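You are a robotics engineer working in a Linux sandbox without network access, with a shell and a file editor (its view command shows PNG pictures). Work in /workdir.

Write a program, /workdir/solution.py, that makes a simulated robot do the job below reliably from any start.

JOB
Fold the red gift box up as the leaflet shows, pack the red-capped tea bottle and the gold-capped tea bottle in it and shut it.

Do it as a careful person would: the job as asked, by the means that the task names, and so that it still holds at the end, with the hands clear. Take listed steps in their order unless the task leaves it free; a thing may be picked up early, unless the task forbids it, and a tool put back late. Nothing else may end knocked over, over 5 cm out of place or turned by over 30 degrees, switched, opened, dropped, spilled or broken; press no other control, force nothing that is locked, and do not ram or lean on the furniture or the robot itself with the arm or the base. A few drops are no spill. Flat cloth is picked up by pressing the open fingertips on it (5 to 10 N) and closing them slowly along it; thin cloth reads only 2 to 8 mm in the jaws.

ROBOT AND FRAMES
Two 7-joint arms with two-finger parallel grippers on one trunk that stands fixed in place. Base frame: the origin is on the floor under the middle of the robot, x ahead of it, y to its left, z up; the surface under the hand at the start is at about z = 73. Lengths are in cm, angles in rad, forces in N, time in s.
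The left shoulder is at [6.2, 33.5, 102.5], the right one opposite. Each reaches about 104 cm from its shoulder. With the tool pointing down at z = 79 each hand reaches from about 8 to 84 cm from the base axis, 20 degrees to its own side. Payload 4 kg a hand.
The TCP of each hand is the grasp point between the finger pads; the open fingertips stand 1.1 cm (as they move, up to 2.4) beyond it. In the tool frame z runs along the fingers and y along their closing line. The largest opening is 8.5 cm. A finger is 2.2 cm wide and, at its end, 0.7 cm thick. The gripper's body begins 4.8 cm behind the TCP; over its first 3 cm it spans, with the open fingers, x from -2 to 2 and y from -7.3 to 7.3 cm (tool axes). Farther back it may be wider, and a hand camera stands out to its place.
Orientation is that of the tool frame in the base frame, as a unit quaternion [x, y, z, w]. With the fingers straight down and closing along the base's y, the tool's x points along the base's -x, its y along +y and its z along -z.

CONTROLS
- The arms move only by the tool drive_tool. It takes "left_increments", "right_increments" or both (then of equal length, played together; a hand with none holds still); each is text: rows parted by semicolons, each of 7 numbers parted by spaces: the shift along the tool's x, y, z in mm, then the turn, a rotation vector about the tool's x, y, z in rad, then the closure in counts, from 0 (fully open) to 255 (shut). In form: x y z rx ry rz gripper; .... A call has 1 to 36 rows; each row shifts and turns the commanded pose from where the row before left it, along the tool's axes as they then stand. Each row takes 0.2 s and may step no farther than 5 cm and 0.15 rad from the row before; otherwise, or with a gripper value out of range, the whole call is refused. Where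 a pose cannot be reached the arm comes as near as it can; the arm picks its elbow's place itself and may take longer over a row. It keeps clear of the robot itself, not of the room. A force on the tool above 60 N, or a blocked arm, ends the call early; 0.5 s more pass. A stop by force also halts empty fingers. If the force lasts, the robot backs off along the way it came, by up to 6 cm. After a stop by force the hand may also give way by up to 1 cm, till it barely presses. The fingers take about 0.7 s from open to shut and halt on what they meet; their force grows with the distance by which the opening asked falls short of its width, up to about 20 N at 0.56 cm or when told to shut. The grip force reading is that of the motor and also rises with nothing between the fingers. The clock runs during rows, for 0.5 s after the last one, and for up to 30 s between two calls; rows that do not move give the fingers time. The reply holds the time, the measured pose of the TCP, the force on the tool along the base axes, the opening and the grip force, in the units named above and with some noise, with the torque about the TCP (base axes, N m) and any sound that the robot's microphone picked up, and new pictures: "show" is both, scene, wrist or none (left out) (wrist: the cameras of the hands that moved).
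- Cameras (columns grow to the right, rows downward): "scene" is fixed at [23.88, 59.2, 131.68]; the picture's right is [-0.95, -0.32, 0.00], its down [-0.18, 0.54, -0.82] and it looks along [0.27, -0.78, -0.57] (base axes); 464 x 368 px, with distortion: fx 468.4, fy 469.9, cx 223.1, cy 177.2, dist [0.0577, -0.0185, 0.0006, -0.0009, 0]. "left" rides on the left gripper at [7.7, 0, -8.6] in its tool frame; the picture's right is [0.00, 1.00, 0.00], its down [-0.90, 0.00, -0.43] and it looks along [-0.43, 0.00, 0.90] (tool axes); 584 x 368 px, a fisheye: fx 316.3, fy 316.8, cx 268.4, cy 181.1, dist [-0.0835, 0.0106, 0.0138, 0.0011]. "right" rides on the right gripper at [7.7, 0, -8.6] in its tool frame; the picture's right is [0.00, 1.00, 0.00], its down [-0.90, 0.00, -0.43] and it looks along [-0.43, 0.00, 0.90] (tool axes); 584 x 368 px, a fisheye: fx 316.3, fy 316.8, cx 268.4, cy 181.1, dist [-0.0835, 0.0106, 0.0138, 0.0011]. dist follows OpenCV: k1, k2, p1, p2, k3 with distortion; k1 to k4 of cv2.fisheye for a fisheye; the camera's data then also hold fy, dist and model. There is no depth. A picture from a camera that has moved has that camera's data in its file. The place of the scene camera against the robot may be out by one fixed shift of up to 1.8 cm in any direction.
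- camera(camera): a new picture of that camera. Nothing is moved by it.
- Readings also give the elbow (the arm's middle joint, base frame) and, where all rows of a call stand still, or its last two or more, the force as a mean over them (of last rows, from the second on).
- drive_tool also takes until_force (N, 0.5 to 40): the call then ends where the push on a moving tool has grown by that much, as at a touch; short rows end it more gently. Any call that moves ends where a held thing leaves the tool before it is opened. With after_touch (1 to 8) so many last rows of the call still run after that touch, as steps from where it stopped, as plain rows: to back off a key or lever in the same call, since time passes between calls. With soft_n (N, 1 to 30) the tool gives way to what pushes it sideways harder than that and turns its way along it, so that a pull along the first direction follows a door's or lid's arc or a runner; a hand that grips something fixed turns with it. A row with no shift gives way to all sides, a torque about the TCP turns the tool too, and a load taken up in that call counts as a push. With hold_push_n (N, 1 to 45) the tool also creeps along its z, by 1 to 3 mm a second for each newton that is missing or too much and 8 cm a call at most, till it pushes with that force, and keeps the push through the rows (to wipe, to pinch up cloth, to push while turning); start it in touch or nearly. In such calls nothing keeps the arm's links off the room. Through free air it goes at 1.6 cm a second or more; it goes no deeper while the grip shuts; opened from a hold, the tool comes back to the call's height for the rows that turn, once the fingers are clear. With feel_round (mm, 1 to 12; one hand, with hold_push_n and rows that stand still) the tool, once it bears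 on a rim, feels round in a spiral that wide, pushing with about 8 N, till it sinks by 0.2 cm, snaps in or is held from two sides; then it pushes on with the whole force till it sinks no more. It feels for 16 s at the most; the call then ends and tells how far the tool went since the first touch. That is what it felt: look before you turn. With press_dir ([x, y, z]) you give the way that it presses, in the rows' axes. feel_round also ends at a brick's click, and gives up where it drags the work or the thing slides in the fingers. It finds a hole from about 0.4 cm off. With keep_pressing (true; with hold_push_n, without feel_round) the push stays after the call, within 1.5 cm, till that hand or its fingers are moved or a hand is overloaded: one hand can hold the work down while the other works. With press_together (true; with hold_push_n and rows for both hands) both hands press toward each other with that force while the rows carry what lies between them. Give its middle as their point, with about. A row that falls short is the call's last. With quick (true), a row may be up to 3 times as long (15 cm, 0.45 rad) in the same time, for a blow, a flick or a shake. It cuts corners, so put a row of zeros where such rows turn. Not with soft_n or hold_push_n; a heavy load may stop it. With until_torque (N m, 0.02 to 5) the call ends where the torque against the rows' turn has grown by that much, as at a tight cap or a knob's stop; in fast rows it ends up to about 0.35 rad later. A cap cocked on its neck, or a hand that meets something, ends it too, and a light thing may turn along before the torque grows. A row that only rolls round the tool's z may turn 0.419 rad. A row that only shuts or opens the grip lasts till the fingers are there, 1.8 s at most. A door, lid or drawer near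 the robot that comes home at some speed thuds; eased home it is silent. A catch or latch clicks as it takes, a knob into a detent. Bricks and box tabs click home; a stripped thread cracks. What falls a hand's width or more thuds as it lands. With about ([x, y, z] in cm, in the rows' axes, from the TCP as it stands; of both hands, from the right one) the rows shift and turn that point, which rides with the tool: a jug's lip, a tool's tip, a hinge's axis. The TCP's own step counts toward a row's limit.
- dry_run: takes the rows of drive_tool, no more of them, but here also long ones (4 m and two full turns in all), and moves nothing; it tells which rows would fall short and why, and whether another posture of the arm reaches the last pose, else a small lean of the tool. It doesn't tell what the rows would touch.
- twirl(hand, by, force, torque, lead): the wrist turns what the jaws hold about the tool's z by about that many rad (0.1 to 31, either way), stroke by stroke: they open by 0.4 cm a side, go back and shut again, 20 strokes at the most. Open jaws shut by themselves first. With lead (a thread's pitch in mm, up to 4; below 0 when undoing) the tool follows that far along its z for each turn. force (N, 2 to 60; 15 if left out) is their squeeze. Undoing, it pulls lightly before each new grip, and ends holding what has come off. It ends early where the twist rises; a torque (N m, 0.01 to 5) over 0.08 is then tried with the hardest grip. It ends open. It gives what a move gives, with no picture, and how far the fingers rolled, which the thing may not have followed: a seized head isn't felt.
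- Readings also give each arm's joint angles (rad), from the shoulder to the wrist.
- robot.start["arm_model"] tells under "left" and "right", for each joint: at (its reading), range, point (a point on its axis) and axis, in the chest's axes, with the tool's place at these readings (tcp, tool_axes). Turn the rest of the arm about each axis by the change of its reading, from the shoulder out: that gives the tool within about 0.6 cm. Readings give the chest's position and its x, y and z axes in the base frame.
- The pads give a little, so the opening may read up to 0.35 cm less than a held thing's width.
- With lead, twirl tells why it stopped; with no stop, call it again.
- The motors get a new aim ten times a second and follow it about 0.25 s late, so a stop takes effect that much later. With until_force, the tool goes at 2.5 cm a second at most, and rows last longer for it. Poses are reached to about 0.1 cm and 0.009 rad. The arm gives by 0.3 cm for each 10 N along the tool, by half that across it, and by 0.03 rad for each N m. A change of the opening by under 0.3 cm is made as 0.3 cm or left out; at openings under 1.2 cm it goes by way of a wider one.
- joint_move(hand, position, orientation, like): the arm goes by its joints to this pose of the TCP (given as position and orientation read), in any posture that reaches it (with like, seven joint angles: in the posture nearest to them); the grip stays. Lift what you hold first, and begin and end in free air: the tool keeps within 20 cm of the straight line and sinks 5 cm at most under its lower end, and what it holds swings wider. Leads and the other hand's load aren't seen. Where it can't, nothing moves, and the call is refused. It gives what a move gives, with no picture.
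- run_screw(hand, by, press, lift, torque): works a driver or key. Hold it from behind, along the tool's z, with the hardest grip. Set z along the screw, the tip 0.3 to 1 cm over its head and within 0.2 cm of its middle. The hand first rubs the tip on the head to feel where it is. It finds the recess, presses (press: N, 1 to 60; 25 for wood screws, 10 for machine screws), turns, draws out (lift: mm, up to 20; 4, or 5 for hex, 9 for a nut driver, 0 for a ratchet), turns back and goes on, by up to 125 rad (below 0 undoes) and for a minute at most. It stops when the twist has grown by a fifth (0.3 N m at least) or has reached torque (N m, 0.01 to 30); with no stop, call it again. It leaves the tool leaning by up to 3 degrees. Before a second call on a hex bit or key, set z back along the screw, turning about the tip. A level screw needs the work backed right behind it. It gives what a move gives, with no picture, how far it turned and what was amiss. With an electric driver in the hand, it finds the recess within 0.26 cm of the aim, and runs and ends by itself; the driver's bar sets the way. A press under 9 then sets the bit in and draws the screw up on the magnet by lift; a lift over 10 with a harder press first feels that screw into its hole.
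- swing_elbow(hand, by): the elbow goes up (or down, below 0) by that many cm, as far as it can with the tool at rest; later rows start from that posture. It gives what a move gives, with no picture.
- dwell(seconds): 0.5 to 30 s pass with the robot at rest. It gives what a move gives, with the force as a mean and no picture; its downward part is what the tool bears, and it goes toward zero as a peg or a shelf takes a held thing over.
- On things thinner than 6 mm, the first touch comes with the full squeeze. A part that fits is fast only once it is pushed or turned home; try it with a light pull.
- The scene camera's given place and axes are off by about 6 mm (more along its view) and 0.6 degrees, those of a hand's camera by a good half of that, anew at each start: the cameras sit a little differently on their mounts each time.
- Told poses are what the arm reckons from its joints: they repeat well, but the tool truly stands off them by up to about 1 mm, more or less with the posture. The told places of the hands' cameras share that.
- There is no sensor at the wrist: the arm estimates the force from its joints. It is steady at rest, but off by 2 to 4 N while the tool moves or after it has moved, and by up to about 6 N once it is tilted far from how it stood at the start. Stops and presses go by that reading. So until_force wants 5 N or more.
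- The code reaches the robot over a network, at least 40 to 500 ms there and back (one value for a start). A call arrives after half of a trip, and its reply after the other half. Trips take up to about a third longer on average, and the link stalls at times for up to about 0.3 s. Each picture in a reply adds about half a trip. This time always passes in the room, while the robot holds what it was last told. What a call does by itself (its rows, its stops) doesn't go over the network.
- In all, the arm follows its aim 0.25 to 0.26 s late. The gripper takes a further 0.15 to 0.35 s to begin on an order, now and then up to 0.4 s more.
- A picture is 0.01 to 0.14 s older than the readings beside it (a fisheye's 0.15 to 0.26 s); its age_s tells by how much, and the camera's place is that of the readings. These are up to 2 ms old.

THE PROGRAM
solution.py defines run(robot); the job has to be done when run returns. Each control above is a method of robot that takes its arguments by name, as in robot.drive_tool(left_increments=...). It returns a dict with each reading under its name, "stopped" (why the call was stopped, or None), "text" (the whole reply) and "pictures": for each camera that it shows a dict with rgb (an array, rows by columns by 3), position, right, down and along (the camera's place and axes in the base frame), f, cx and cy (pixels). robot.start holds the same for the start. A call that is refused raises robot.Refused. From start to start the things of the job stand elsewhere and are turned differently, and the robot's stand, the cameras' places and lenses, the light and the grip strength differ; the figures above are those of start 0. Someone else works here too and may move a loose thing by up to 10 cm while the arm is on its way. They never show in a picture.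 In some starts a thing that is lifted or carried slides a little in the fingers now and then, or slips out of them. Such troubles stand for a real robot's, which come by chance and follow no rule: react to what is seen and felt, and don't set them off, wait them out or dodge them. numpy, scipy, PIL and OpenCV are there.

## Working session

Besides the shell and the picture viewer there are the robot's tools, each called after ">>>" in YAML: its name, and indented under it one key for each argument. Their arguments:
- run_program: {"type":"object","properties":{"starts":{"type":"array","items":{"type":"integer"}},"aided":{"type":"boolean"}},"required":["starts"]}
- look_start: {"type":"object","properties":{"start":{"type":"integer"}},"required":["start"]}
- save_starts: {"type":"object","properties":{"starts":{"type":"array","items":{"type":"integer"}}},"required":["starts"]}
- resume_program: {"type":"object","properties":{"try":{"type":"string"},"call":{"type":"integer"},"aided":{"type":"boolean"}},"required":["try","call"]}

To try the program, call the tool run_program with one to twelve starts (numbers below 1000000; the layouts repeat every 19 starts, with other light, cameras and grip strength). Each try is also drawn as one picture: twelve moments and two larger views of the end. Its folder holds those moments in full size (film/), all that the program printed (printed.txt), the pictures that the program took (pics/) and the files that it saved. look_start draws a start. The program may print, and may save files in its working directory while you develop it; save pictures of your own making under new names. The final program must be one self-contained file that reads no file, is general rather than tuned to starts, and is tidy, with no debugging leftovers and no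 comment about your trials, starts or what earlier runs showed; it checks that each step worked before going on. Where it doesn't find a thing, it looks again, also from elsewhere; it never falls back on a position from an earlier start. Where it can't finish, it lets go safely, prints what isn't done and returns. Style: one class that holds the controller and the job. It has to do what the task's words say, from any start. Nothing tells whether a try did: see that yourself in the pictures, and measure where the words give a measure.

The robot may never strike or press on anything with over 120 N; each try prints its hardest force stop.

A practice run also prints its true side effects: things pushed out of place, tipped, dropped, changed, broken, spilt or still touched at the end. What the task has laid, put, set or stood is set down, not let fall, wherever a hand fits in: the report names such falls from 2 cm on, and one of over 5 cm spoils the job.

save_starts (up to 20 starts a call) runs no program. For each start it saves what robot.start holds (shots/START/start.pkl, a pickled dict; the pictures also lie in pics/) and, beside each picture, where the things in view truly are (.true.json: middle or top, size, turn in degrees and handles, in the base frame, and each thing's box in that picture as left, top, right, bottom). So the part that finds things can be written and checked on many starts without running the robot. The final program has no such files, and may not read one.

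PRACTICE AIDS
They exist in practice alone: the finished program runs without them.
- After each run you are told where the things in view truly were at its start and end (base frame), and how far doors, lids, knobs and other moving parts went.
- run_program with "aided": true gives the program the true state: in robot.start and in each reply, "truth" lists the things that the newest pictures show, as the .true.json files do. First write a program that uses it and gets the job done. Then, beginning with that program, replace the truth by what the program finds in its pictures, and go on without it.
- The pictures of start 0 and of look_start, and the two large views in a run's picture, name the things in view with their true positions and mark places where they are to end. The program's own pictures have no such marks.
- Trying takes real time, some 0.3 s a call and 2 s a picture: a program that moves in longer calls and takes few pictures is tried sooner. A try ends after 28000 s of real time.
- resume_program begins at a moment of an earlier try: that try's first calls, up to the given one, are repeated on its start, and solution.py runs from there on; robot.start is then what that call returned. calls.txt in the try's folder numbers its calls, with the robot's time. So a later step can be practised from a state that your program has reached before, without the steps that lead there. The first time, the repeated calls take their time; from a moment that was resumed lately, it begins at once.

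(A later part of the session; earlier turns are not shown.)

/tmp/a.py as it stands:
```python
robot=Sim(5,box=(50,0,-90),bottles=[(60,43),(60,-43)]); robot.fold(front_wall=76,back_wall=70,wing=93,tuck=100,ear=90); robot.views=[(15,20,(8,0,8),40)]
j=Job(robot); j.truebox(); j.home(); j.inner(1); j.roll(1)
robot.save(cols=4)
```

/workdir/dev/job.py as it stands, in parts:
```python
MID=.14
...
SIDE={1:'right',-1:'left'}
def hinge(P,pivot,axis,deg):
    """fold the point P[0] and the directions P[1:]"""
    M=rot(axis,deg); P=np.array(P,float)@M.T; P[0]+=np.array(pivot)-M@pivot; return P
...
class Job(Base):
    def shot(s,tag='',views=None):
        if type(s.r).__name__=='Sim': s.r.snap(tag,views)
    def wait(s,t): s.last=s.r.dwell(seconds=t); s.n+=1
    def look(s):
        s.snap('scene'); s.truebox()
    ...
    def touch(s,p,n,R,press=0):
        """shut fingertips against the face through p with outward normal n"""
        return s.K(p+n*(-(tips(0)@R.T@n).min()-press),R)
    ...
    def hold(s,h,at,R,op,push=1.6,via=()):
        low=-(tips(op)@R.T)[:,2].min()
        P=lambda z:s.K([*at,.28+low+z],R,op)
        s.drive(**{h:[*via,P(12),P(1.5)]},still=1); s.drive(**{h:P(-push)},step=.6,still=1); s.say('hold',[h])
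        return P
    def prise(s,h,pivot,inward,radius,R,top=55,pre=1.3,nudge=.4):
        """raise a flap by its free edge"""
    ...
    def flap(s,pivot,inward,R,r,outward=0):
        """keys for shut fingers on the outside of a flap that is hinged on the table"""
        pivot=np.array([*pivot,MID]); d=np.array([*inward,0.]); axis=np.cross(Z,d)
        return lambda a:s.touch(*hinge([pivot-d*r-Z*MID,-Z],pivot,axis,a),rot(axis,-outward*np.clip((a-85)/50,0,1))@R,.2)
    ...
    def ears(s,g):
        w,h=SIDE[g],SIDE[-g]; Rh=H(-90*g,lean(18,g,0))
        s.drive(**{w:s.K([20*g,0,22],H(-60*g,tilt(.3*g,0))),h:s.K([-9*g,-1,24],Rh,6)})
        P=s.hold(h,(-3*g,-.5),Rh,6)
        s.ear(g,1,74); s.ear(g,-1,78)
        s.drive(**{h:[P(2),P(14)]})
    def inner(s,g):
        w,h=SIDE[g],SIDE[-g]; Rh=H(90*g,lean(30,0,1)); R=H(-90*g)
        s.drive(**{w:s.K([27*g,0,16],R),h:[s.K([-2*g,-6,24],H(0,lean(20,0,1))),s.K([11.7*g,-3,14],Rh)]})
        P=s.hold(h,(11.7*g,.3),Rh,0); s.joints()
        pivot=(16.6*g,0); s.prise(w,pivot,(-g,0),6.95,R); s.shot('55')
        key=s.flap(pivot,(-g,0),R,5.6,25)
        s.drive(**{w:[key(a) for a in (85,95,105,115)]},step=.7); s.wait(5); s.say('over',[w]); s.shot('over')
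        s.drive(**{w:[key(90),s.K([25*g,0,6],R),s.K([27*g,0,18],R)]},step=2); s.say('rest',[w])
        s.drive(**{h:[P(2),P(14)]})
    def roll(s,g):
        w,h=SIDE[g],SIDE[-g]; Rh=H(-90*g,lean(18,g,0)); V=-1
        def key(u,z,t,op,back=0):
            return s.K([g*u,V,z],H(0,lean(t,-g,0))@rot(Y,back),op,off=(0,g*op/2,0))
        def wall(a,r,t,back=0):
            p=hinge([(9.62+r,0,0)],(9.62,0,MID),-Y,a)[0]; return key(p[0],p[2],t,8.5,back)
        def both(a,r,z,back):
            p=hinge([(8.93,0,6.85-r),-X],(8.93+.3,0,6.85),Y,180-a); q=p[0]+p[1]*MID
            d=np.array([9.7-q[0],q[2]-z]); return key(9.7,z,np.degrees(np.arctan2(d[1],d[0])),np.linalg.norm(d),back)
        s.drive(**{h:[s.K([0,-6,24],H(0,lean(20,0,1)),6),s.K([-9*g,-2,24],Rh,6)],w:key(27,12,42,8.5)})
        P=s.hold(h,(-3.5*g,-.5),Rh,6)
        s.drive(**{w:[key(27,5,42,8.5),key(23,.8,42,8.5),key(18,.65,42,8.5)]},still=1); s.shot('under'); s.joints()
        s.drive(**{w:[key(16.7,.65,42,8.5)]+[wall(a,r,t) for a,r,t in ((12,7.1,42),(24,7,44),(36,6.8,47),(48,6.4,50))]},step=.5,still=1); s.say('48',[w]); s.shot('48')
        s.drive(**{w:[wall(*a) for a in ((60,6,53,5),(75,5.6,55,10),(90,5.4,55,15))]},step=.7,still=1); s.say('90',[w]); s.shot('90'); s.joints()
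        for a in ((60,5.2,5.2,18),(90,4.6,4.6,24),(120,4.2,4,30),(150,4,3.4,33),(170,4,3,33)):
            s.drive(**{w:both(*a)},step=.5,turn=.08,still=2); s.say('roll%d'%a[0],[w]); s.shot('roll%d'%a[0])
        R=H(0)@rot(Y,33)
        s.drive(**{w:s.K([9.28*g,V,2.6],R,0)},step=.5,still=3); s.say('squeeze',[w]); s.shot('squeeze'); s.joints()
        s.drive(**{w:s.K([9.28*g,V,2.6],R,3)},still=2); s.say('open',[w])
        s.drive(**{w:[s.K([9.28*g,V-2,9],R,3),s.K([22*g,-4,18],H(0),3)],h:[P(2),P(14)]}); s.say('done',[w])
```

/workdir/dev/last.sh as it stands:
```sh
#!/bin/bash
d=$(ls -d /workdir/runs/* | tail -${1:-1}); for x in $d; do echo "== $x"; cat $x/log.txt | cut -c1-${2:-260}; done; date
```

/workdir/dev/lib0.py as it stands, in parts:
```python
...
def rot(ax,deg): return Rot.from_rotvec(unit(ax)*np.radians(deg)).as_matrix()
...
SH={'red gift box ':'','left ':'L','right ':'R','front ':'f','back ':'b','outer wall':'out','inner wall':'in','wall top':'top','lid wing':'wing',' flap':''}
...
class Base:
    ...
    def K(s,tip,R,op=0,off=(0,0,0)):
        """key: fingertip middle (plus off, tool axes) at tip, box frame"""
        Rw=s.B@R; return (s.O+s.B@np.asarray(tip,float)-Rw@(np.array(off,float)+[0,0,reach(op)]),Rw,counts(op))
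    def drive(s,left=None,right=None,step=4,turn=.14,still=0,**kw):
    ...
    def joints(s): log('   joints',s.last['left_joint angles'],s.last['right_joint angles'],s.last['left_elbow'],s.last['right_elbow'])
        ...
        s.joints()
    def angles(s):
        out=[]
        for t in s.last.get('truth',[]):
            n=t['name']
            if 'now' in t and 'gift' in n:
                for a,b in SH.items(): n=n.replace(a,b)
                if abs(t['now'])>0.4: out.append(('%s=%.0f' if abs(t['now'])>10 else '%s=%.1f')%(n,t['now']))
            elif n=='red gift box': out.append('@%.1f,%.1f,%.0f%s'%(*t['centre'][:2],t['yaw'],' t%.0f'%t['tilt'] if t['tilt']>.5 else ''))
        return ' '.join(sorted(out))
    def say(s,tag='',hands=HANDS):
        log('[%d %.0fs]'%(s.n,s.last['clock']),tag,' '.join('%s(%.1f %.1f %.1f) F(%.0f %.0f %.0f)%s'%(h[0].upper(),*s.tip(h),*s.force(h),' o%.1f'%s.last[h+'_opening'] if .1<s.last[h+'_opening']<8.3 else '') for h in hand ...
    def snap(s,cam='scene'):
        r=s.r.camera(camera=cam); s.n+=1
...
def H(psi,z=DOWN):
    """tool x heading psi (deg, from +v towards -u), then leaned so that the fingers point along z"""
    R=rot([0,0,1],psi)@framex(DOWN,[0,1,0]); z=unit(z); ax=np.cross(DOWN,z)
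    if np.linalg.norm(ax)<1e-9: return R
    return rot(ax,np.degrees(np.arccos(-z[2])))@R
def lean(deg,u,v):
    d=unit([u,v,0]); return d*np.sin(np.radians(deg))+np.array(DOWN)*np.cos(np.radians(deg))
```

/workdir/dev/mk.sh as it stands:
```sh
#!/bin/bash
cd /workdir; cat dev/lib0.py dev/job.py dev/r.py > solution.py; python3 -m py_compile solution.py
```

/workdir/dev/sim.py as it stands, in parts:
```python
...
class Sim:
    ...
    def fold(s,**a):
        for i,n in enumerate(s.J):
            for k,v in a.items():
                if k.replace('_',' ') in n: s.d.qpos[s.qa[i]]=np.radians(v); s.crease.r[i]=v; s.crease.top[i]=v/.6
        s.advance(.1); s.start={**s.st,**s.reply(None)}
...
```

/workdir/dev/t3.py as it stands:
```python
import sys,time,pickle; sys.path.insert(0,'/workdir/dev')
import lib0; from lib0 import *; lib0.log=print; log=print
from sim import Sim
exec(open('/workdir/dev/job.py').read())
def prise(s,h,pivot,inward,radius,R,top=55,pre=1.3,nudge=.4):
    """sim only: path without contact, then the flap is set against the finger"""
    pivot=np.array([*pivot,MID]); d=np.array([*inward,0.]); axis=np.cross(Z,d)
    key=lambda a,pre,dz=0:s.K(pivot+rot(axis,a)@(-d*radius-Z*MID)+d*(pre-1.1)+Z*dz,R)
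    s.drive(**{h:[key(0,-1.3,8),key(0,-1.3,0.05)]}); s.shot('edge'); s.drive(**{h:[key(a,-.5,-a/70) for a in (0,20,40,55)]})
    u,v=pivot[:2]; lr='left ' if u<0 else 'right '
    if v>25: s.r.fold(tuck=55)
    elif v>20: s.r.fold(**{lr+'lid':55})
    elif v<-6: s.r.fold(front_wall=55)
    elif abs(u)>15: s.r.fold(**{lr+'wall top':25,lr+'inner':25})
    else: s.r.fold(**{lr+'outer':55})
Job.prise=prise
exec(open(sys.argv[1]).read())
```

View /workdir/pics/s.png

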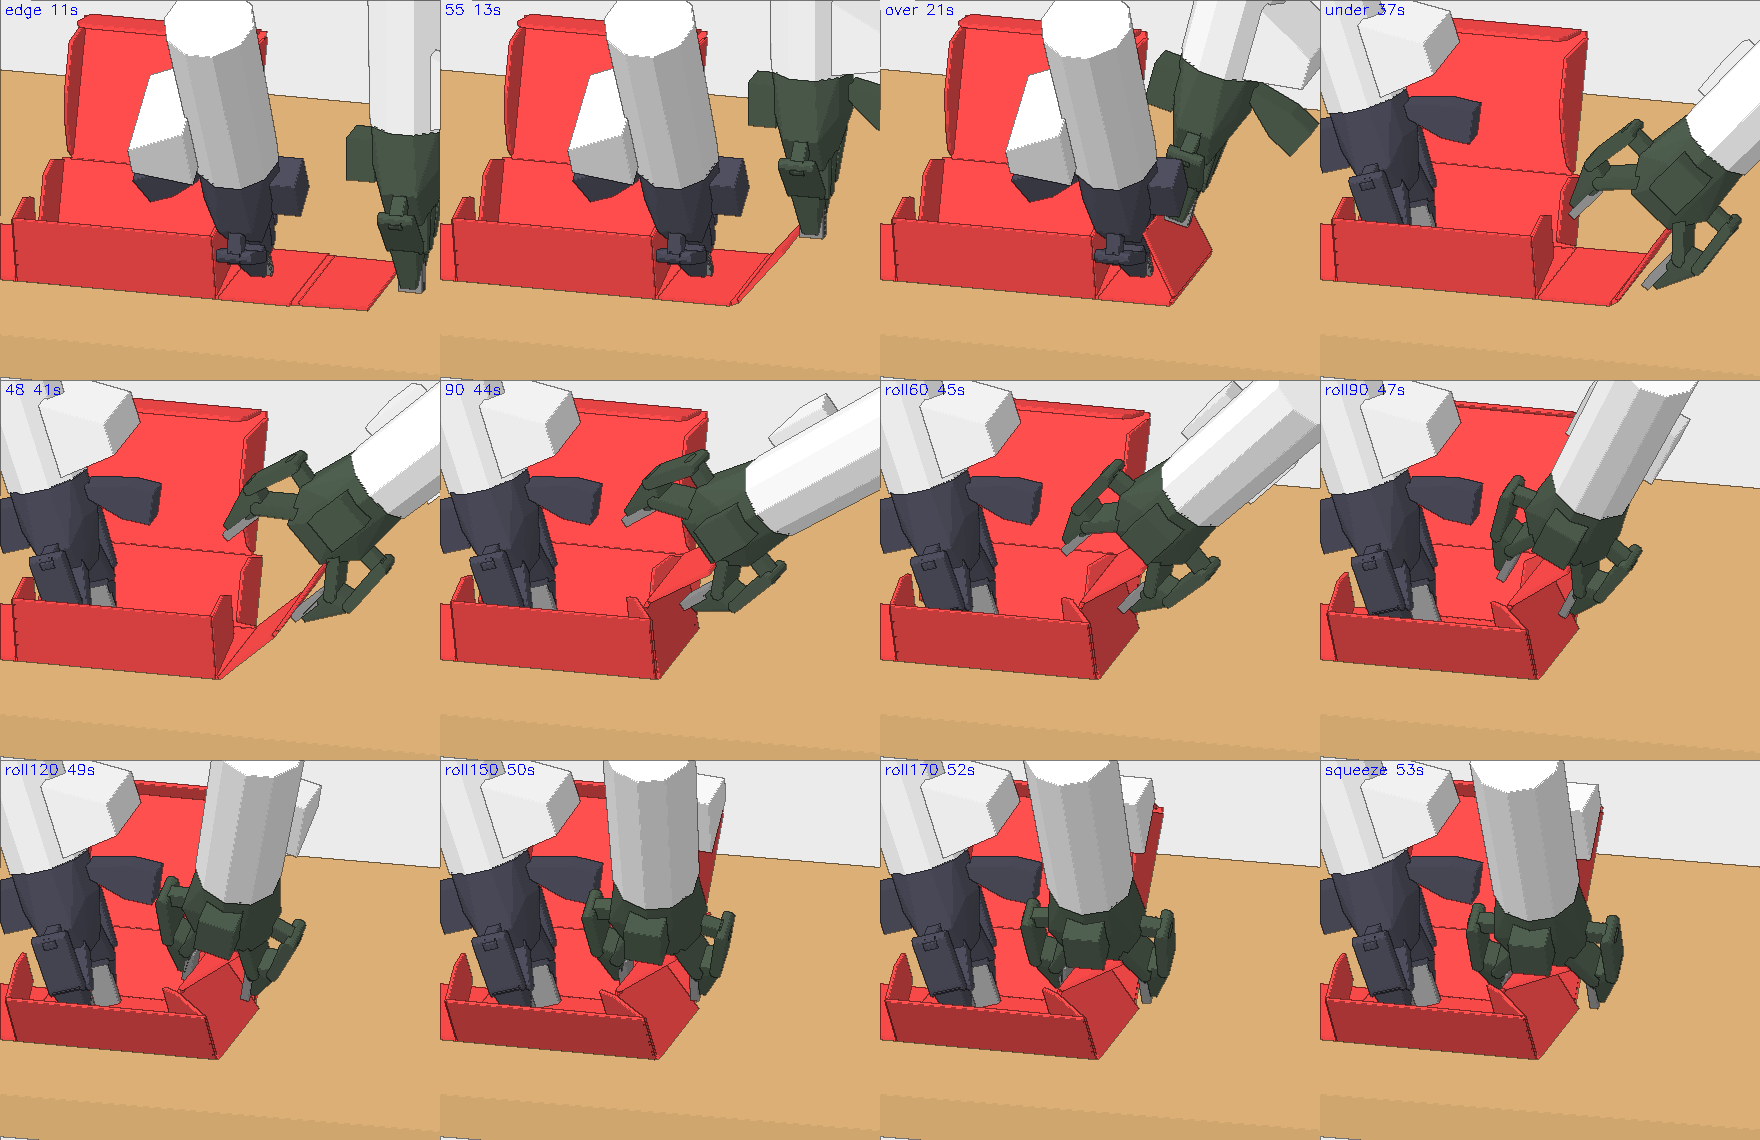

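```bash
cd /workdir; python3 - <<'EOF'
s=open('dev/job.py').read()
a=s.index("    def inner(")
s=s[:a]+'''    def inner(s,g):
        w,h=SIDE[g],SIDE[-g]; Rh=H(90*g,lean(3,g,0)); R=H(-90*g)
        s.drive(**{w:s.K([27*g,0,16],R),h:[s.K([-2*g,-6,24],H(0),7),s.K([10*g,-2,16],Rh,7)]})
        P=s.hold(h,(11.9*g,0),Rh,7); s.joints()
        pivot=(16.6*g,0); s.prise(w,pivot,(-g,0),6.95,R,top=40); s.shot('40')
        key=lambda a:s.touch(*hinge([(g*22.1,0,0),-Z],(*pivot,MID),-g*Y,a),H(-90*g,lean(np.interp(a,[40,60,90,110],[0,15,35,42]),-g,0)),.2)
        s.drive(**{w:[key(a) for a in (60,75,90,100,112)]},step=.7); s.wait(5); s.say('over',[w]); s.shot('over')
        s.drive(**{w:[key(90),key(60),s.K([26*g,0,5],R),s.K([28*g,0,16],R)]},step=2); s.say('rest',[w])
        s.drive(**{h:[P(2),P(14)]})
    def roll(s,g):
        w,h=SIDE[g],SIDE[-g]; Rh=H(-90*g,lean(18,g,0)); V=-1; fold=lambda P,a:hinge(P,(9.62*g,0,MID),-g*Y,a)
        R=H(90*g,lean(45,-g,0)); corner=lambda p:s.K(p,R,off=(1.1,0,0))
        s.drive(**{h:[s.K([0,-6,24],H(0),6),s.K([-9*g,-2,24],Rh,6)],w:[s.K([28*g,0,14],H(0)),corner([27*g,0,10])]})
        P=s.hold(h,(-3.5*g,-.5),Rh,6)
        s.drive(**{w:[corner([27*g,0,5]),corner([24*g,0,1.7]),corner([18.5*g,0,1.65])]},still=1); s.shot('under'); s.joints()
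        s.drive(**{w:[corner([16.8*g,0,1.65])]+[corner(fold([(g*u,0,z)],a)[0]) for a,u,z in ((12,16.7,1.5),(24,16.6,1.3),(36,16.5,1),(50,16.2,.4))]},step=.5,still=1); s.say('50',[w]); s.shot('50')
        push=lambda a:s.touch(*fold([(g*15.2,0,0),-Z],a),R,.2)
        s.drive(**{w:[push(a) for a in (65,80,92)]},step=.6); s.wait(5); s.say('up',[w]); s.shot('up')
        s.drive(**{w:[push(70),push(50),corner([22*g,0,5])]},step=2); s.say('rest',[w])
        def key(u,z,t,op,back=0):
            return s.K([g*u,V,z],H(0,lean(t,-g,0))@rot(Y,back),op,off=(0,g*op/2,0))
        def wall(a,r,t,back=0):
            p=fold([(g*(9.62+r),0,0)],a)[0]; return key(g*p[0],p[2],t,8.5,back)
        def both(a,r,z,back):
            p=hinge([(8.93,0,6.85-r),-X],(8.93+.3,0,6.85),Y,180-a); q=p[0]+p[1]*MID
            d=np.array([9.7-q[0],q[2]-z]); return key(9.7,z,np.degrees(np.arctan2(d[1],d[0])),np.linalg.norm(d),back)
        s.drive(**{w:[corner([25*g,0,9]),key(25,6,55,8.5),key(19,3.6,55,8.5),wall(45,5.6,55)]},still=1); s.say('open',[w]); s.shot('open')
        s.drive(**{w:[wall(*a) for a in ((60,5.6,55,5),(75,5.5,55,10),(90,5.4,55,15))]},step=.7,still=1); s.say('90',[w]); s.shot('90'); s.joints()
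        for a in ((60,5.2,5.2,18),(90,4.6,4.6,24),(120,4.2,4,30),(150,4,3.4,33),(170,4,3,33)):
            s.drive(**{w:both(*a)},step=.5,turn=.08,still=2); s.say('roll%d'%a[0],[w])
            if a[0]%60: s.shot('roll%d'%a[0])
        R=H(0)@rot(Y,33)
        s.drive(**{w:s.K([9.28*g,V,2.6],R,0)},step=.5,still=3); s.say('squeeze',[w]); s.shot('squeeze'); s.joints()
        s.drive(**{w:s.K([9.28*g,V,2.6],R,3)},still=2); s.say('open',[w])
        s.drive(**{w:[s.K([9.28*g,V-2,9],R,3),s.K([22*g,-4,18],H(0),3)],h:[P(2),P(14)]}); s.say('done',[w])
'''
open('dev/job.py','w').write(s)
s=open('dev/t3.py').read()
s=s.replace("for a in (0,20,40,55)]","for a in (0,20,top)]").replace("{lr+'wall top':25,lr+'inner':25}","{lr+'wall top':21,lr+'inner':21}")
open('dev/t3.py','w').write(s)
EOF
time python3 dev/t3.py /tmp/a.py | sed 's/[LR]wing=9[0-9]* //g; s/L.ear=90 //g; s/ tuck=.*//' | cut -c1-200
```

```text
[1 1s] home L(-30.0 -5.0 30.9) F(0 0 0) | @50.0,0.0,-90 Rbear=90 Rfear=90 bwall=70 fwall=76
[2 1s] home R(30.0 -5.0 30.9) F(0 0 0) | @50.0,0.0,-90 Rbear=90 Rfear=90 bwall=70 fwall=76
   joints [-0.3, 0.24, -0.48, 1.6, 0.11, 1.33, -0.19] [-0.3, 0.24, -0.48, 1.6, 0.11, 1.33, -0.19] [15, 37, 143] [15, -37, 143]
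[5 10s] hold L(11.9 0.0 0.3) F(1 -0 40) o7.4 | @50.0,0.0,-90 Rbear=90 Rfear=90 bwall=69 fwall=76
   joints [0.72, 1.06, -0.11, 1.16, 0.08, 0.89, -2.39] [0.03, 0.46, -0.14, 1.71, 0.08, 0.97, -1.78] [34, 9, 123] [25, -33, 140]
[9 21s] over R(15.0 -0.0 5.4) F(3 -0 1) | @50.0,0.1,-90 Rbear=90 Rfear=90 Rin=39 Rtop=75 bwall=68 fwall=76
[10 24s] rest R(28.0 -0.0 16.0) F(0 0 0) | @50.0,0.1,-90 Rbear=90 Rfear=90 Rin=21 Rtop=38 bwall=68 fwall=76
[14 35s] hold L(-3.5 -0.5 0.6) F(3 -0 44) o6.2 | @50.0,0.1,-90 Rbear=90 Rfear=90 Rin=21 Rtop=36 bwall=68 fwall=76
   joints [-0.02, 1.0, -0.72, 1.74, 0.66, 0.49, 0.61] [-0.86, 1.38, -1.14, 1.81, 0.62, 0.63, 1.27] [41, 34, 125] [32, -65, 111]
[16 41s] 50 R(14.8 0.0 4.8) F(11 0 6) | @50.0,0.2,-90 Rbear=90 Rfear=90 Rin=29 Rout=37 Rtop=70 bwall=68 fwall=76
[18 49s] up R(10.2 0.0 5.8) F(3 0 1) | @50.0,0.3,-90 Rbear=99 Rfear=94 Rin=21 Rout=90 Rtop=38 bwall=68 fwall=76
[19 51s] rest R(22.8 0.0 4.2) F(0 0 0) | @50.0,0.3,-90 Rbear=95 Rfear=93 Rin=21 Rout=48 Rtop=38 bwall=68 fwall=76
[20 56s] open R(11.3 -1.0 7.5) F(1 -0 0) | @50.0,0.3,-90 Rbear=94 Rfear=92 Rin=24 Rout=61 Rtop=46 bwall=68 fwall=76
[21 58s] 90 R(7.5 -1.0 9.0) F(4 -0 0) | @50.0,0.3,-90 Rbear=94 Rfear=92 Rin=21 Rout=87 Rtop=39 bwall=68 fwall=76
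   joints [-0.02, 1.0, -0.72, 1.74, 0.66, 0.49, 0.61] [-0.69, 1.25, -1.09, 2.17, -0.16, -0.12, 0.25] [41, 34, 125] [36, -59, 116]
[22 60s] roll60 R(7.4 -1.0 7.5) F(3 0 1) o6.7 | @50.0,0.3,-90 Rbear=98 Rfear=96 Rin=23 Rout=88 Rtop=43 bwall=68 fwall=76
[23 62s] roll90 R(7.2 -1.1 6.4) F(-1 -0 11) o6.0 | @50.0,0.3,-90 Rbear=116 Rfear=106 Rin=38 Rout=94 Rtop=47 bwall=74 fwall=77
[24 63s] roll120 R(7.3 -1.2 6.0) F(-8 1 39) o5.4 | @50.0,0.2,-90 Rbear=118 Rfear=110 Rin=63 Rout=95 Rtop=38 bwall=80 fwall=78
   ! touch: L_vis>tuck flap 0, L_palm>left lid wing 2
[25 65s] roll150 R(8.2 -1.0 3.6) F(-4 -0 2) o3.0 | @50.0,0.2,-90 Rbear=89 Rfear=89 Rin=90 Rout=88 Rtop=63 bwall=82 fwall=82 lid=-3.1
   ! touch: L_palm>left lid wing 2
[26 66s] roll170 R(8.8 -1.0 3.0) F(-3 -0 2) o1.8 | @50.0,0.2,-90 Rbear=89 Rfear=89 Rin=101 Rout=89 Rtop=70 bwall=83 fwall=84 lid=-5.0
   ! touch: L_palm>left lid wing 3
[27 68s] squeeze R(9.2 -1.0 2.8) F(-4 -0 5) o0.9 | @50.0,0.2,-90 Rbear=90 Rfear=90 Rin=106 Rout=89 Rtop=75 bwall=84 fwall=84 lid=-6.2
   joints [-0.02, 1.0, -0.72, 1.74, 0.66, 0.49, 0.61] [0.54, 0.75, -0.3, 2.2, -1.18, -0.62, 0.52] [41, 34, 125] [31, -19, 133]
   ! touch: L_palm>left lid wing 2
[28 69s] open R(9.2 -1.0 2.6) F(-3 0 1) o3.1 | @50.0,0.2,-90 Rbear=89 Rfear=89 Rin=95 Rout=88 Rtop=73 bwall=84 fwall=84 lid=-5.9
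   ! touch: L_palm>left lid wing 1, Lb_coup>left lid wing 2
[29 71s] done R(22.0 -4.0 18.0) F(0 0 0) o3.0 | @50.0,0.6,-91 Lwing=88 Rbear=87 Rfear=89 Rin=55 Rout=52 Rtop=41 bwall=70 fwall=80
real	0m6.456s
user	0m6.281s
sys	0m0.177s
```

View /workdir/pics/s.png

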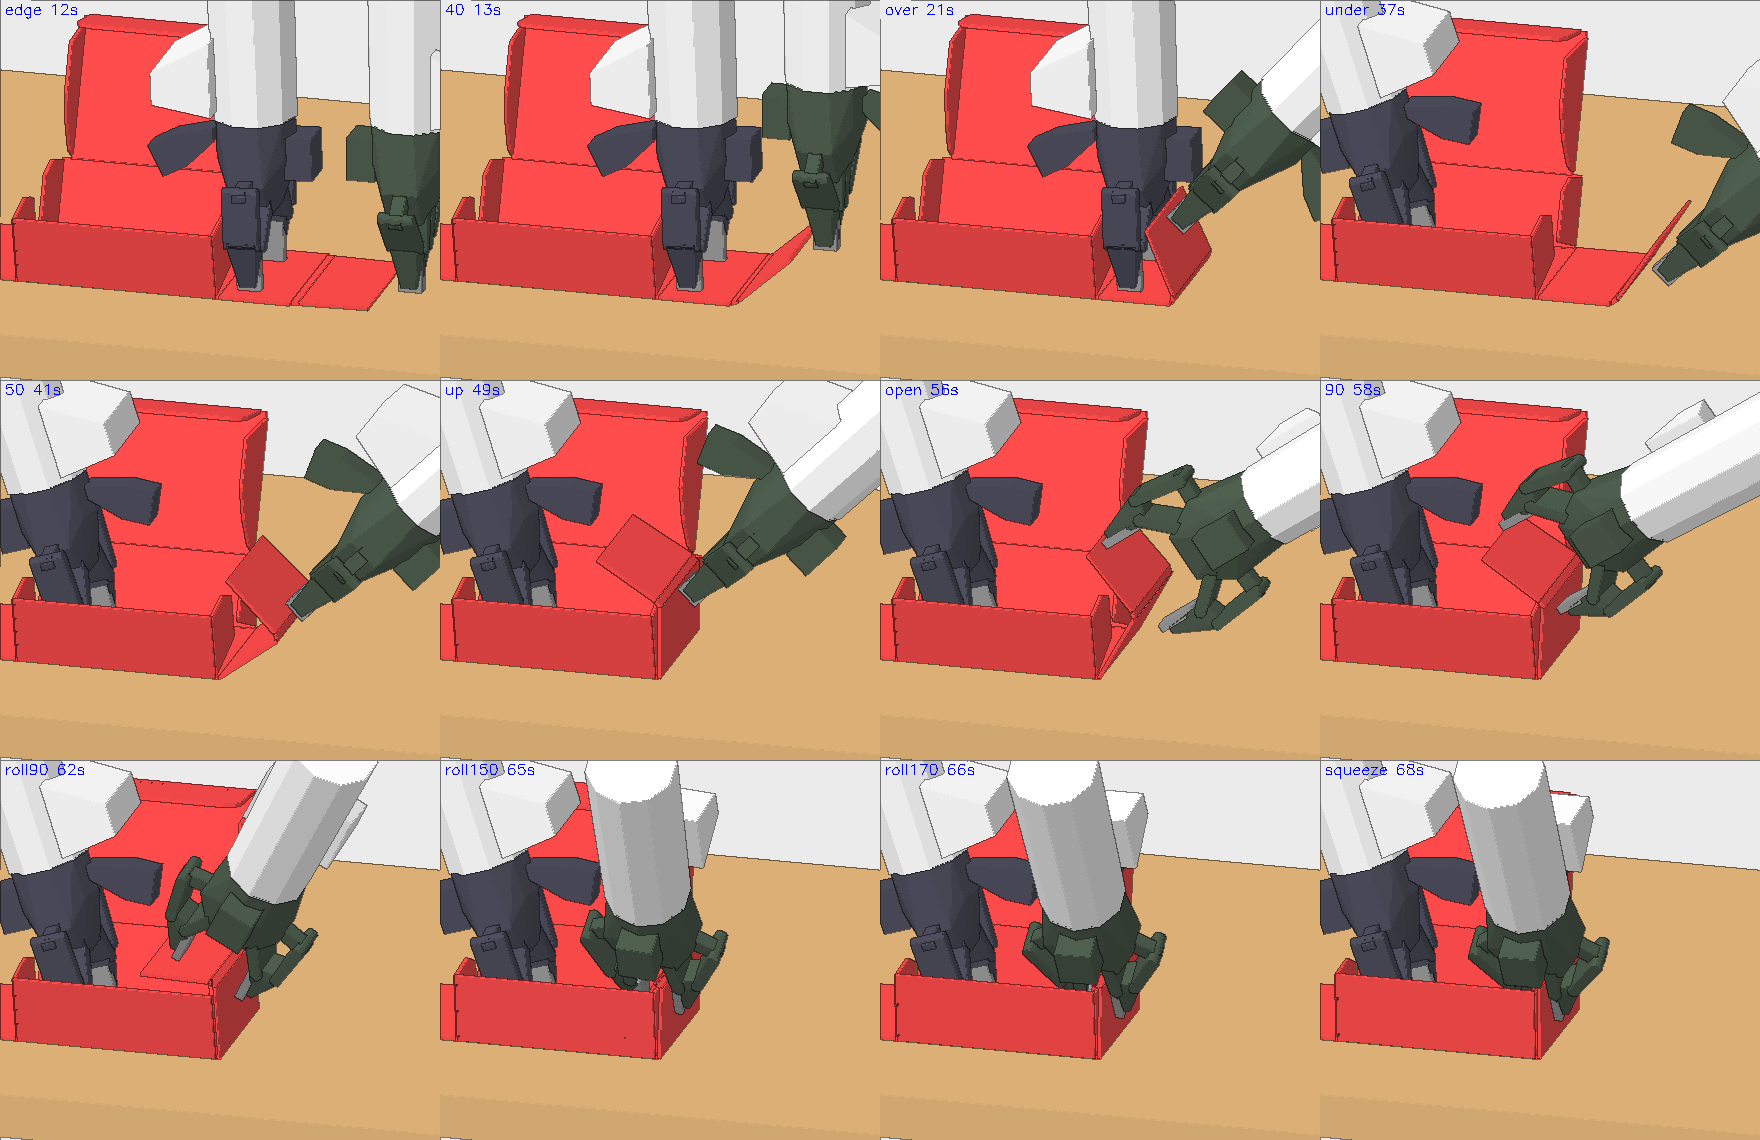

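```bash
cd /workdir; python3 - <<'EOF'
s=open('dev/job.py').read()
a=s.index("    def roll(")
s=s[:a]+'''    def outer(s,g):
        w,h=SIDE[g],SIDE[-g]; Rh=H(-90*g,lean(18,g,0)); R=H(-90*g)
        s.drive(**{h:[s.K([0,-6,24],H(0),6),s.K([-9*g,-2,24],Rh,6)]})
        P=s.hold(h,(-3.5*g,-.5),Rh,6)
        key=lambda a:s.touch(*hinge([(g*21.8,0,0),-Z],(16.6*g,0,.14+.35*a/180),-g*Y,a),H(-90*g,lean(15,-g,0)),.2)
        s.drive(**{w:[s.K([25*g,0,4],R),key(50)]},still=1)
        s.drive(**{w:[key(a) for a in np.linspace(70,170,7)]},step=.8); s.wait(6); s.say('over',[w]); s.shot('over')
        s.drive(**{w:[key(a) for a in (150,125,100,85)]+[s.K([19.5*g,0,3],R)]},step=2); s.say('rest',[w])
        fold=lambda P,a:hinge(P,(9.62*g,0,MID),-g*Y,a)
        edge=lambda a,pre:s.K(fold([(16.85*g,0,0)],a)[0]+g*(1.1-pre)*X,R)
        s.drive(**{w:[edge(0,-1),edge(0,.9)]},step=.5,still=2); s.say('push',[w])
        s.drive(**{w:[edge(a,pre) for a,pre in ((8,1),(16,1),(24,1),(32,1),(45,1.2))]},step=.4,still=1); s.say('45',[w]); s.shot('45')
        push=lambda a:s.touch(*fold([(g*15,0,0),-Z],a),H(-90*g,lean(20,-g,0)),.2)
        s.drive(**{w:[push(a) for a in (62,76,90)]},step=.6); s.wait(5); s.say('up',[w]); s.shot('up')
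        s.drive(**{w:[push(70),push(50),s.K([22*g,0,5],R),s.K([25*g,0,9],R)]},step=2); s.say('rest',[w])
        return P
    def roll(s,g):
        w=SIDE[g]; V=-1; fold=lambda P,a:hinge(P,(9.62*g,0,MID),-g*Y,a)
        def key(u,z,t,op,back=0):
            return s.K([g*u,V,z],H(0,lean(t,-g,0))@rot(Y,back),op,off=(0,g*op/2,0))
        def wall(a,r,t,back=0):
            p=fold([(g*(9.62+r),0,0)],a)[0]; return key(g*p[0],p[2],t,8.5,back)
        def both(a,r,z,back):
            p=hinge([(8.93,0,6.85-r),-X],(8.93+.3,0,6.85),Y,180-a); q=p[0]+p[1]*MID
            d=np.array([9.7-q[0],q[2]-z]); return key(9.7,z,np.degrees(np.arctan2(d[1],d[0])),np.linalg.norm(d),back)
        s.drive(**{w:[key(26,7,45,8.5),key(19,3.6,50,8.5),wall(45,5.4,50)]},still=1); s.say('open',[w]); s.shot('open')
        s.drive(**{w:[wall(*a) for a in ((60,5.2,50,5),(75,5,48,10),(90,4.6,45,15))]},step=.7,still=1); s.say('90',[w]); s.shot('90'); s.joints()
        for a in ((90,4.6,4.4,22),(105,4.4,4.2,26),(120,4.2,4,30),(150,4,3.4,33),(170,4,3,33)):
            s.drive(**{w:both(*a)},step=.5,turn=.08,still=2); s.say('roll%d'%a[0],[w])
            if a[0] in(120,150): s.shot('roll%d'%a[0])
        R=H(0)@rot(Y,33)
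        s.drive(**{w:s.K([9.28*g,V,2.6],R,0)},step=.5,still=3); s.say('squeeze',[w]); s.shot('squeeze'); s.joints()
        s.drive(**{w:s.K([9.28*g,V,2.6],R,3)},still=2); s.say('open',[w])
        s.drive(**{w:[s.K([9.28*g,V-2,9],R,3),s.K([22*g,-4,18],H(0),3)]}); s.say('done',[w])
    def side(s,g):
        s.inner(g); P=s.outer(g); s.roll(g); s.drive(**{SIDE[-g]:[P(2),P(14)]})
'''
open('dev/job.py','w').write(s)
EOF
sed -i 's/j.inner(1); j.roll(1)/j.side(1)/; s/ear=90/ear=88/' /tmp/a.py
time python3 dev/t3.py /tmp/a.py | sed 's/[LR]wing=9[0-9]* //g; s/L.ear=88 //g; s/ tuck=.*//' | cut -c1-200 | tail -n +7
```

```text
[10 24s] rest R(28.0 -0.0 16.0) F(0 0 0) | @50.0,0.1,-90 Rbear=88 Rfear=88 Rin=21 Rtop=38 bwall=68 fwall=76
[14 35s] hold L(-3.5 -0.5 0.6) F(3 -0 44) o6.2 | @50.0,0.1,-90 Rbear=88 Rfear=88 Rin=21 Rtop=36 bwall=68 fwall=76
[17 48s] over R(11.6 0.0 1.9) F(1 0 5) | @50.0,0.1,-90 Rbear=88 Rfear=88 Rin=38 Rtop=128 bwall=68 fwall=76
[18 50s] rest R(19.5 0.0 3.0) F(0 0 0) | @50.0,0.1,-90 Rbear=88 Rfear=88 Rin=22 Rtop=72 bwall=68 fwall=76
   ! touch: Ra_link>right inner wall 1, Rb_link>right inner wall 1
[19 53s] push R(17.4 0.0 0.0) F(11 0 1) | @50.0,0.2,-90 Rbear=88 Rfear=88 Rin=22 Rtop=89 bwall=68 fwall=76
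[20 57s] 45 R(14.9 0.0 5.2) F(6 0 1) | @50.0,0.3,-90 Rbear=88 Rfear=88 Rin=21 Rout=50 Rtop=72 bwall=68 fwall=76
[22 65s] up R(10.7 0.0 5.6) F(4 0 1) | @50.0,0.4,-90 Rbear=107 Rfear=95 Rin=20 Rout=87 Rtop=59 bwall=69 fwall=77
[23 67s] rest R(25.0 -0.0 9.0) F(0 0 0) | @50.0,0.4,-90 Rbear=93 Rfear=93 Rin=21 Rout=46 Rtop=64 bwall=68 fwall=77
[24 71s] open R(10.8 -1.0 7.1) F(0 0 0) | @50.0,0.3,-90 Rbear=92 Rfear=92 Rin=21 Rout=45 Rtop=67 bwall=68 fwall=76
[25 74s] 90 R(7.0 -1.0 7.8) F(6 -0 1) | @50.0,0.4,-90 Rbear=105 Rfear=93 Rin=20 Rout=83 Rtop=62 bwall=68 fwall=76
   joints [-0.02, 1.0, -0.72, 1.74, 0.66, 0.5, 0.61] [-0.49, 1.02, -0.91, 2.17, 0.16, -0.15, -0.25] [41, 34, 125] [37, -50, 125]
[26 75s] roll90 R(7.2 -1.0 6.2) F(-1 0 10) o6.1 | @50.0,0.4,-90 Rbear=123 Rfear=106 Rin=29 Rout=93 Rtop=56 bwall=73 fwall=78
[27 77s] roll105 R(7.2 -1.1 6.1) F(-4 0 25) o5.9 | @50.0,0.4,-90 Rbear=132 Rfear=110 Rin=34 Rout=94 Rtop=57 bwall=78 fwall=79
   ! touch: L_vis>tuck flap 0, L_palm>left lid wing 1
[28 78s] roll120 R(7.3 -1.2 6.2) F(-8 1 45) o5.5 | @50.0,0.3,-90 Rbear=136 Rfear=110 Rin=38 Rout=94 Rtop=58 bwall=83 fwall=81 lid=-5.4
   ! touch: L_palm>left lid wing 3
   ! the force on the tool passed its limit
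[29 79s] roll150 R(7.5 -1.2 6.8) F(-0 -2 22) o4.1 | @50.0,0.3,-90 Rbear=132 Rfear=106 Rin=33 Rout=91 Rtop=64 bwall=83 fwall=82 lid=-4.8
   ! touch: L_palm>left lid wing 4
   ! the force on the tool passed its limit
[30 80s] roll170 R(7.8 -1.2 7.1) F(11 -0 13) o3.0 | @50.0,0.3,-90 Rbear=134 Rfear=107 Rin=28 Rout=93 Rtop=68 bwall=85 fwall=83 lid=-8.1
   ! touch: L_palm>left lid wing 4
   ! the force on the tool passed its limit
[31 82s] squeeze R(8.2 -1.2 7.4) F(14 0 12) o1.8 | @50.0,0.3,-90 Rbear=132 Rfear=108 Rin=23 Rout=93 Rtop=70 bwall=84 fwall=83 lid=-5.8
   joints [-0.02, 1.0, -0.72, 1.74, 0.66, 0.5, 0.61] [0.77, 0.63, 0.1, 2.26, -0.68, -0.33, -0.04] [41, 34, 125] [24, -16, 136]
   ! touch: L_palm>left lid wing 3
   ! the force on the tool passed its limit
[32 82s] open R(8.3 -1.2 7.6) F(2 1 6) o3.1 | @50.0,0.4,-90 Rbear=117 Rfear=94 Rin=21 Rout=87 Rtop=72 bwall=79 fwall=82 lid=-0.5
[33 84s] done R(21.9 -4.0 17.8) F(0 0 0) o3.0 | @50.0,0.3,-90 Rbear=92 Rfear=93 Rin=22 Rout=52 Rtop=72 bwall=72 fwall=80
real	0m6.800s
user	0m6.911s
sys	0m0.052s
```

```bash
cd /workdir; tail -2 runs/023_start5/calls.txt; cat > dev/r.py <<'EOF'
def run(robot):
    j=Job(robot); j.look(); R=H(0,lean(10,0,1)); Rh=H(0,lean(45,-1,0))
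    j.drive(right=j.K([18,-1,18],Rh),left=j.K([-3,-12,18],R)); P=j.hold('right',(14,0),Rh,0); j.look()
    key=j.flap((-3,-6.7),(0,1),R,5.3)
    j.drive(left=[j.K([-3,-12,5],R),key(70)])
    for top in (136,144,152,160,170):
        j.drive(left=[key(a) for a in np.linspace(90,top,6)],step=.7); j.wait(6); j.say('top%d'%top,['left'])
        j.drive(left=[key(a) for a in np.linspace(top,70,6)],step=1); j.say('rest',['left'])
    j.drive(left=[j.K([-3,-12,5],R),j.K([-3,-12,18],R)]); j.wait(20); j.say('later')
EOF
dev/mk.sh
```

```text
109 281.6 s drive_tool
110 281.7 s camera
```

>>> resume_program:
  try: "023_start5"
  call: 110
  aided: true

```text
start 5: the program ran to its end; ended at 378 s after 23 calls; force stops 0; side effects: gift box right side is still touched; picture: runs/024_start5/film.png
truly, at the start (base frame, cm): red gift box middle [44.6, -0.3, 73.1], turned -62.0 degrees; red-capped tea bottle middle [37.5, 29.9, 80.3], turned -120.0 degrees; red gift box inside top [45.0, -0.1, 73.3], turned -62.0 degrees; gold-capped tea bottle middle [44.8, -33.6, 80.3], turned 114.0 degrees; gold bottle cap middle [44.8, -33.6, 87.2], turned 114.0 degrees; red bottle cap middle [37.5, 29.9, 87.2], turned -120.0 degrees; red gift box right inner wall middle [54.2, -18.2, 73.1], turned to 0.0 degrees (shut 90.0, open 0.0); red gift box right wall top middle [52.5, -15.0, 73.1], turned to 0.0 degrees (shut 90.0, open 0.0); red gift box left back ear middle [47.5, 15.2, 73.1], turned to 0.0 degrees (shut 90.0, open 0.0); red gift box left lid wing middle [57.0, 18.9, 73.1], turned to 0.0 degrees (shut 90.0, open 0.0); red gift box right outer wall middle [50.8, -11.8, 73.1], turned to 0.0 degrees (shut 90.0, open 0.0); red gift box right front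 ear middle [41.7, -15.9, 73.1], turned to -0.0 degrees (shut 90.0, open 0.0); red gift box back wall middle [53.5, 4.4, 73.1], turned to -0.0 degrees (shut 90.0, open 0.0); red gift box lid middle [62.2, 9.1, 73.1], turned to -0.0 degrees (shut 90.0, open 0.0); red gift box left outer wall middle [38.4, 11.1, 73.1], turned to 0.0 degrees (shut 90.0, open 0.0); red gift box left wall top middle [36.7, 14.4, 73.1], turned to 0.0 degrees (shut 90.0, open 0.0)
truly, at the end (base frame, cm): red gift box middle [51.3, -0.2, 73.1], turned -94.0 degrees; red-capped tea bottle middle [60.1, 43.1, 80.3], turned -120.0 degrees; red gift box inside top [51.7, -0.2, 73.3], turned -94.0 degrees; gold-capped tea bottle middle [59.9, -43.1, 80.3], turned 114.0 degrees; red gift box right wall top middle [50.2, -16.8, 73.1], turned to 0.8 degrees (shut 90.0, open 0.0); red gift box right outer wall middle [50.5, -13.1, 73.1], turned to -0.0 degrees (shut 90.0, open 0.0); red gift box right inner wall middle [50.0, -20.4, 73.2], turned to -0.0 degrees (shut 90.0, open 0.0); red gift box right back ear middle [58.4, -13.0, 76.1], turned to -0.5 degrees (shut 90.0, open 0.0); red gift box right front ear middle [42.3, -11.3, 76.5], turned to -38.7 degrees (shut 90.0, open 0.0); red gift box right lid wing middle [60.1, -9.1, 86.5], turned to 93.9 degrees (shut 90.0, open 0.0); red gift box front wall middle [44.9, 0.2, 76.5], turned to 95.2 degrees (shut 90.0, open 0.0); red gift box back wall middle [59.2, -0.7, 76.3], turned to 67.9 degrees (shut 90.0, open 0.0); red gift box left front ear middle [43.7, 12.0, 76.5], turned to -38.7 degrees (shut 90.0, open 0.0); red gift box lid middle [62.9, -0.9, 85.4], turned to -0.1 degrees (shut 90.0, open 0.0); red gift box left lid wing middle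 [61.2, 7.6, 86.5], turned to 92.8 degrees (shut 90.0, open 0.0); red gift box tuck flap middle [62.5, -0.9, 92.0], turned to 101.2 degrees (shut 90.0, open 0.0)
truly, parts that move: red gift box right inner wall turns from 90 (shut) to 0 (open) degrees: 0 at the start, 0 to 0 on the way, -0 at the end; red gift box right wall top turns from 90 (shut) to 0 (open) degrees: 0 at the start, 0 to 0.9 on the way, 0.8 at the end; red gift box left back ear turns from 90 (shut) to 0 (open) degrees: 0 at the start, -0.5 to 0.1 on the way, -0.5 at the end; red gift box left lid wing turns from 90 (shut) to 0 (open) degrees: 0 at the start, 0 to 158.8 on the way, 92.8 at the end; red gift box right outer wall turns from 90 (shut) to 0 (open) degrees: 0 at the start, -0.1 to 0.4 on the way, -0 at the end; red gift box right front ear turns from 90 (shut) to 0 (open) degrees: -0 at the start, -74 to -0 on the way, -38.7 at the end; red gift box back wall turns from 90 (shut) to 0 (open) degrees: -0 at the start, -0 to 134.6 on the way, 67.9 at the end; red gift box lid turns from 90 (shut) to 0 (open) degrees: -0 at the start, -0.1 to 10.7 on the way, -0.1 at the end
```

```bash
/workdir/dev/last.sh
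```

```text
== /workdir/runs/024_start5
[4 289s] hold R(14.0 0.0 0.6) F(5 -5 31) | @50.1,-0.2,-90 Lwing=93 Rbear=-0.5 Rtop=0.8 Rwing=94 bwall=68 fwall=75 tuck=101
[8 300s] top136 L(-3.0 -3.4 4.3) F(1 -5 2) | @50.1,-0.1,-90 Lbear=-0.5 Lfear=-1.9 Lwing=93 Rbear=-0.5 Rfear=-2.0 Rtop=0.8 bwall=68 fwall=136
[9 303s] rest L(-3.1 -9.6 4.8) F(1 -1 0) | @50.1,-0.1,-90 Lbear=-0.5 Lfear=-1.3 Rbear=-0.5 Rfear=-1.3 Rtop=0.8 Rwing=94 bwall=68 fwall=80
[11 313s] top144 L(-3.1 -2.7 3.8) F(-2 -4 5) | @50.4,-0.1,-91 Lbear=-0.5 Lfear=-9.8 Lwing=93 Rbear=-0.5 Rfear=-9.8 Rtop=0.8 bwall=68 fwall=141
[12 316s] rest L(-3.1 -9.5 4.7) F(0 -1 0) | @50.4,-0.1,-91 Lbear=-0.5 Lfear=-0.9 Rbear=-0.5 Rfear=-0.9 Rtop=0.8 Rwing=94 bwall=68 fwall=84
[14 326s] top152 L(-3.1 -2.3 3.2) F(-1 -5 8) | @50.7,-0.1,-92 Lbear=-0.5 Lfear=-23 Lwing=93 Rbear=-0.5 Rfear=-23 Rtop=0.8 bwall=68 fwall=146
[15 328s] rest L(-3.1 -9.6 4.7) F(-0 0 0) | @50.7,-0.1,-92 Lbear=-0.5 Lfear=-9.0 Rbear=-0.5 Rfear=-9.0 Rtop=0.8 Rwing=94 bwall=68 fwall=87
[17 339s] top160 L(-3.0 -1.6 2.8) F(0 -4 15) | @51.3,-0.2,-94 Lbear=-0.5 Lfear=-34 Lwing=93 Rbear=-0.5 Rfear=-34 Rtop=0.8 bwall=68 fwall=150
[18 342s] rest L(-3.1 -9.6 4.8) F(1 -2 0) | @51.3,-0.2,-94 Lfear=-15 Rbear=-0.5 Rfear=-15 Rtop=0.8 Rwing=94 bwall=68 fwall=89
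[20 352s] top170 L(-3.0 -1.6 1.7) F(-1 -5 12) | @51.3,-0.2,-94 Lbear=-0.5 Lfear=-74 Rbear=-0.5 Rfear=-74 Rtop=0.8 Rwing=94 bwall=68 fwall=161
[21 356s] rest L(-3.1 -9.6 4.8) F(-0 -1 -1) | @51.3,-0.2,-94 Lfear=-39 Rbear=-0.5 Rfear=-39 Rtop=0.8 Rwing=94 bwall=68 fwall=95
[23 378s] later L(-3.0 -12.2 18.0) F(1 -2 2) R(13.9 0.3 0.6) F(3 -1 28) | @51.3,-0.2,-94 Lfear=-39 Lwing=93 Rbear=-0.5 Rfear=-39 Rtop=0.8 Rwing=94 bwall=68 fwall=95 tuck=101
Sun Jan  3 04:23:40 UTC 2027
```

```bash
cd /workdir; python3 - <<'EOF'
s=open('dev/lib0.py').read()
old=s[s.index("    def angles(s):"):s.index("    def say(s")]
new='''    def angles(s):
        out=[]; seen=s.__dict__.setdefault('seen',{})
        for t in s.last.get('truth',[]):
            n=t['name']
            if 'now' in t and 'gift' in n:
                for a,b in SH.items(): n=n.replace(a,b)
                if abs(t['now']-seen.get(n,0))>(0.4 if abs(t['now'])<5 else .9): out.append(('%s=%.0f' if abs(t['now'])>10 else '%s=%.1f')%(n,t['now'])); seen[n]=t['now']
            elif n=='red gift box':
                x='@%.1f,%.1f,%.0f%s'%(*t['centre'][:2],t['yaw'],' t%.0f'%t['tilt'] if t['tilt']>.5 else '')
                if x!=seen.get('box'): out.append(x); seen['box']=x
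        return ' '.join(sorted(out))
'''
open('dev/lib0.py','w').write(s.replace(old,new))
EOF
cat > dev/r.py <<'EOF'
def run(robot):
    j=Job(robot); j.look(); j.ears(1); j.look(); j.ears(-1); j.look(); j.say('ears'); j.side(1); j.look(); j.say('end')
EOF
dev/mk.sh
```

```text
(no output)
```

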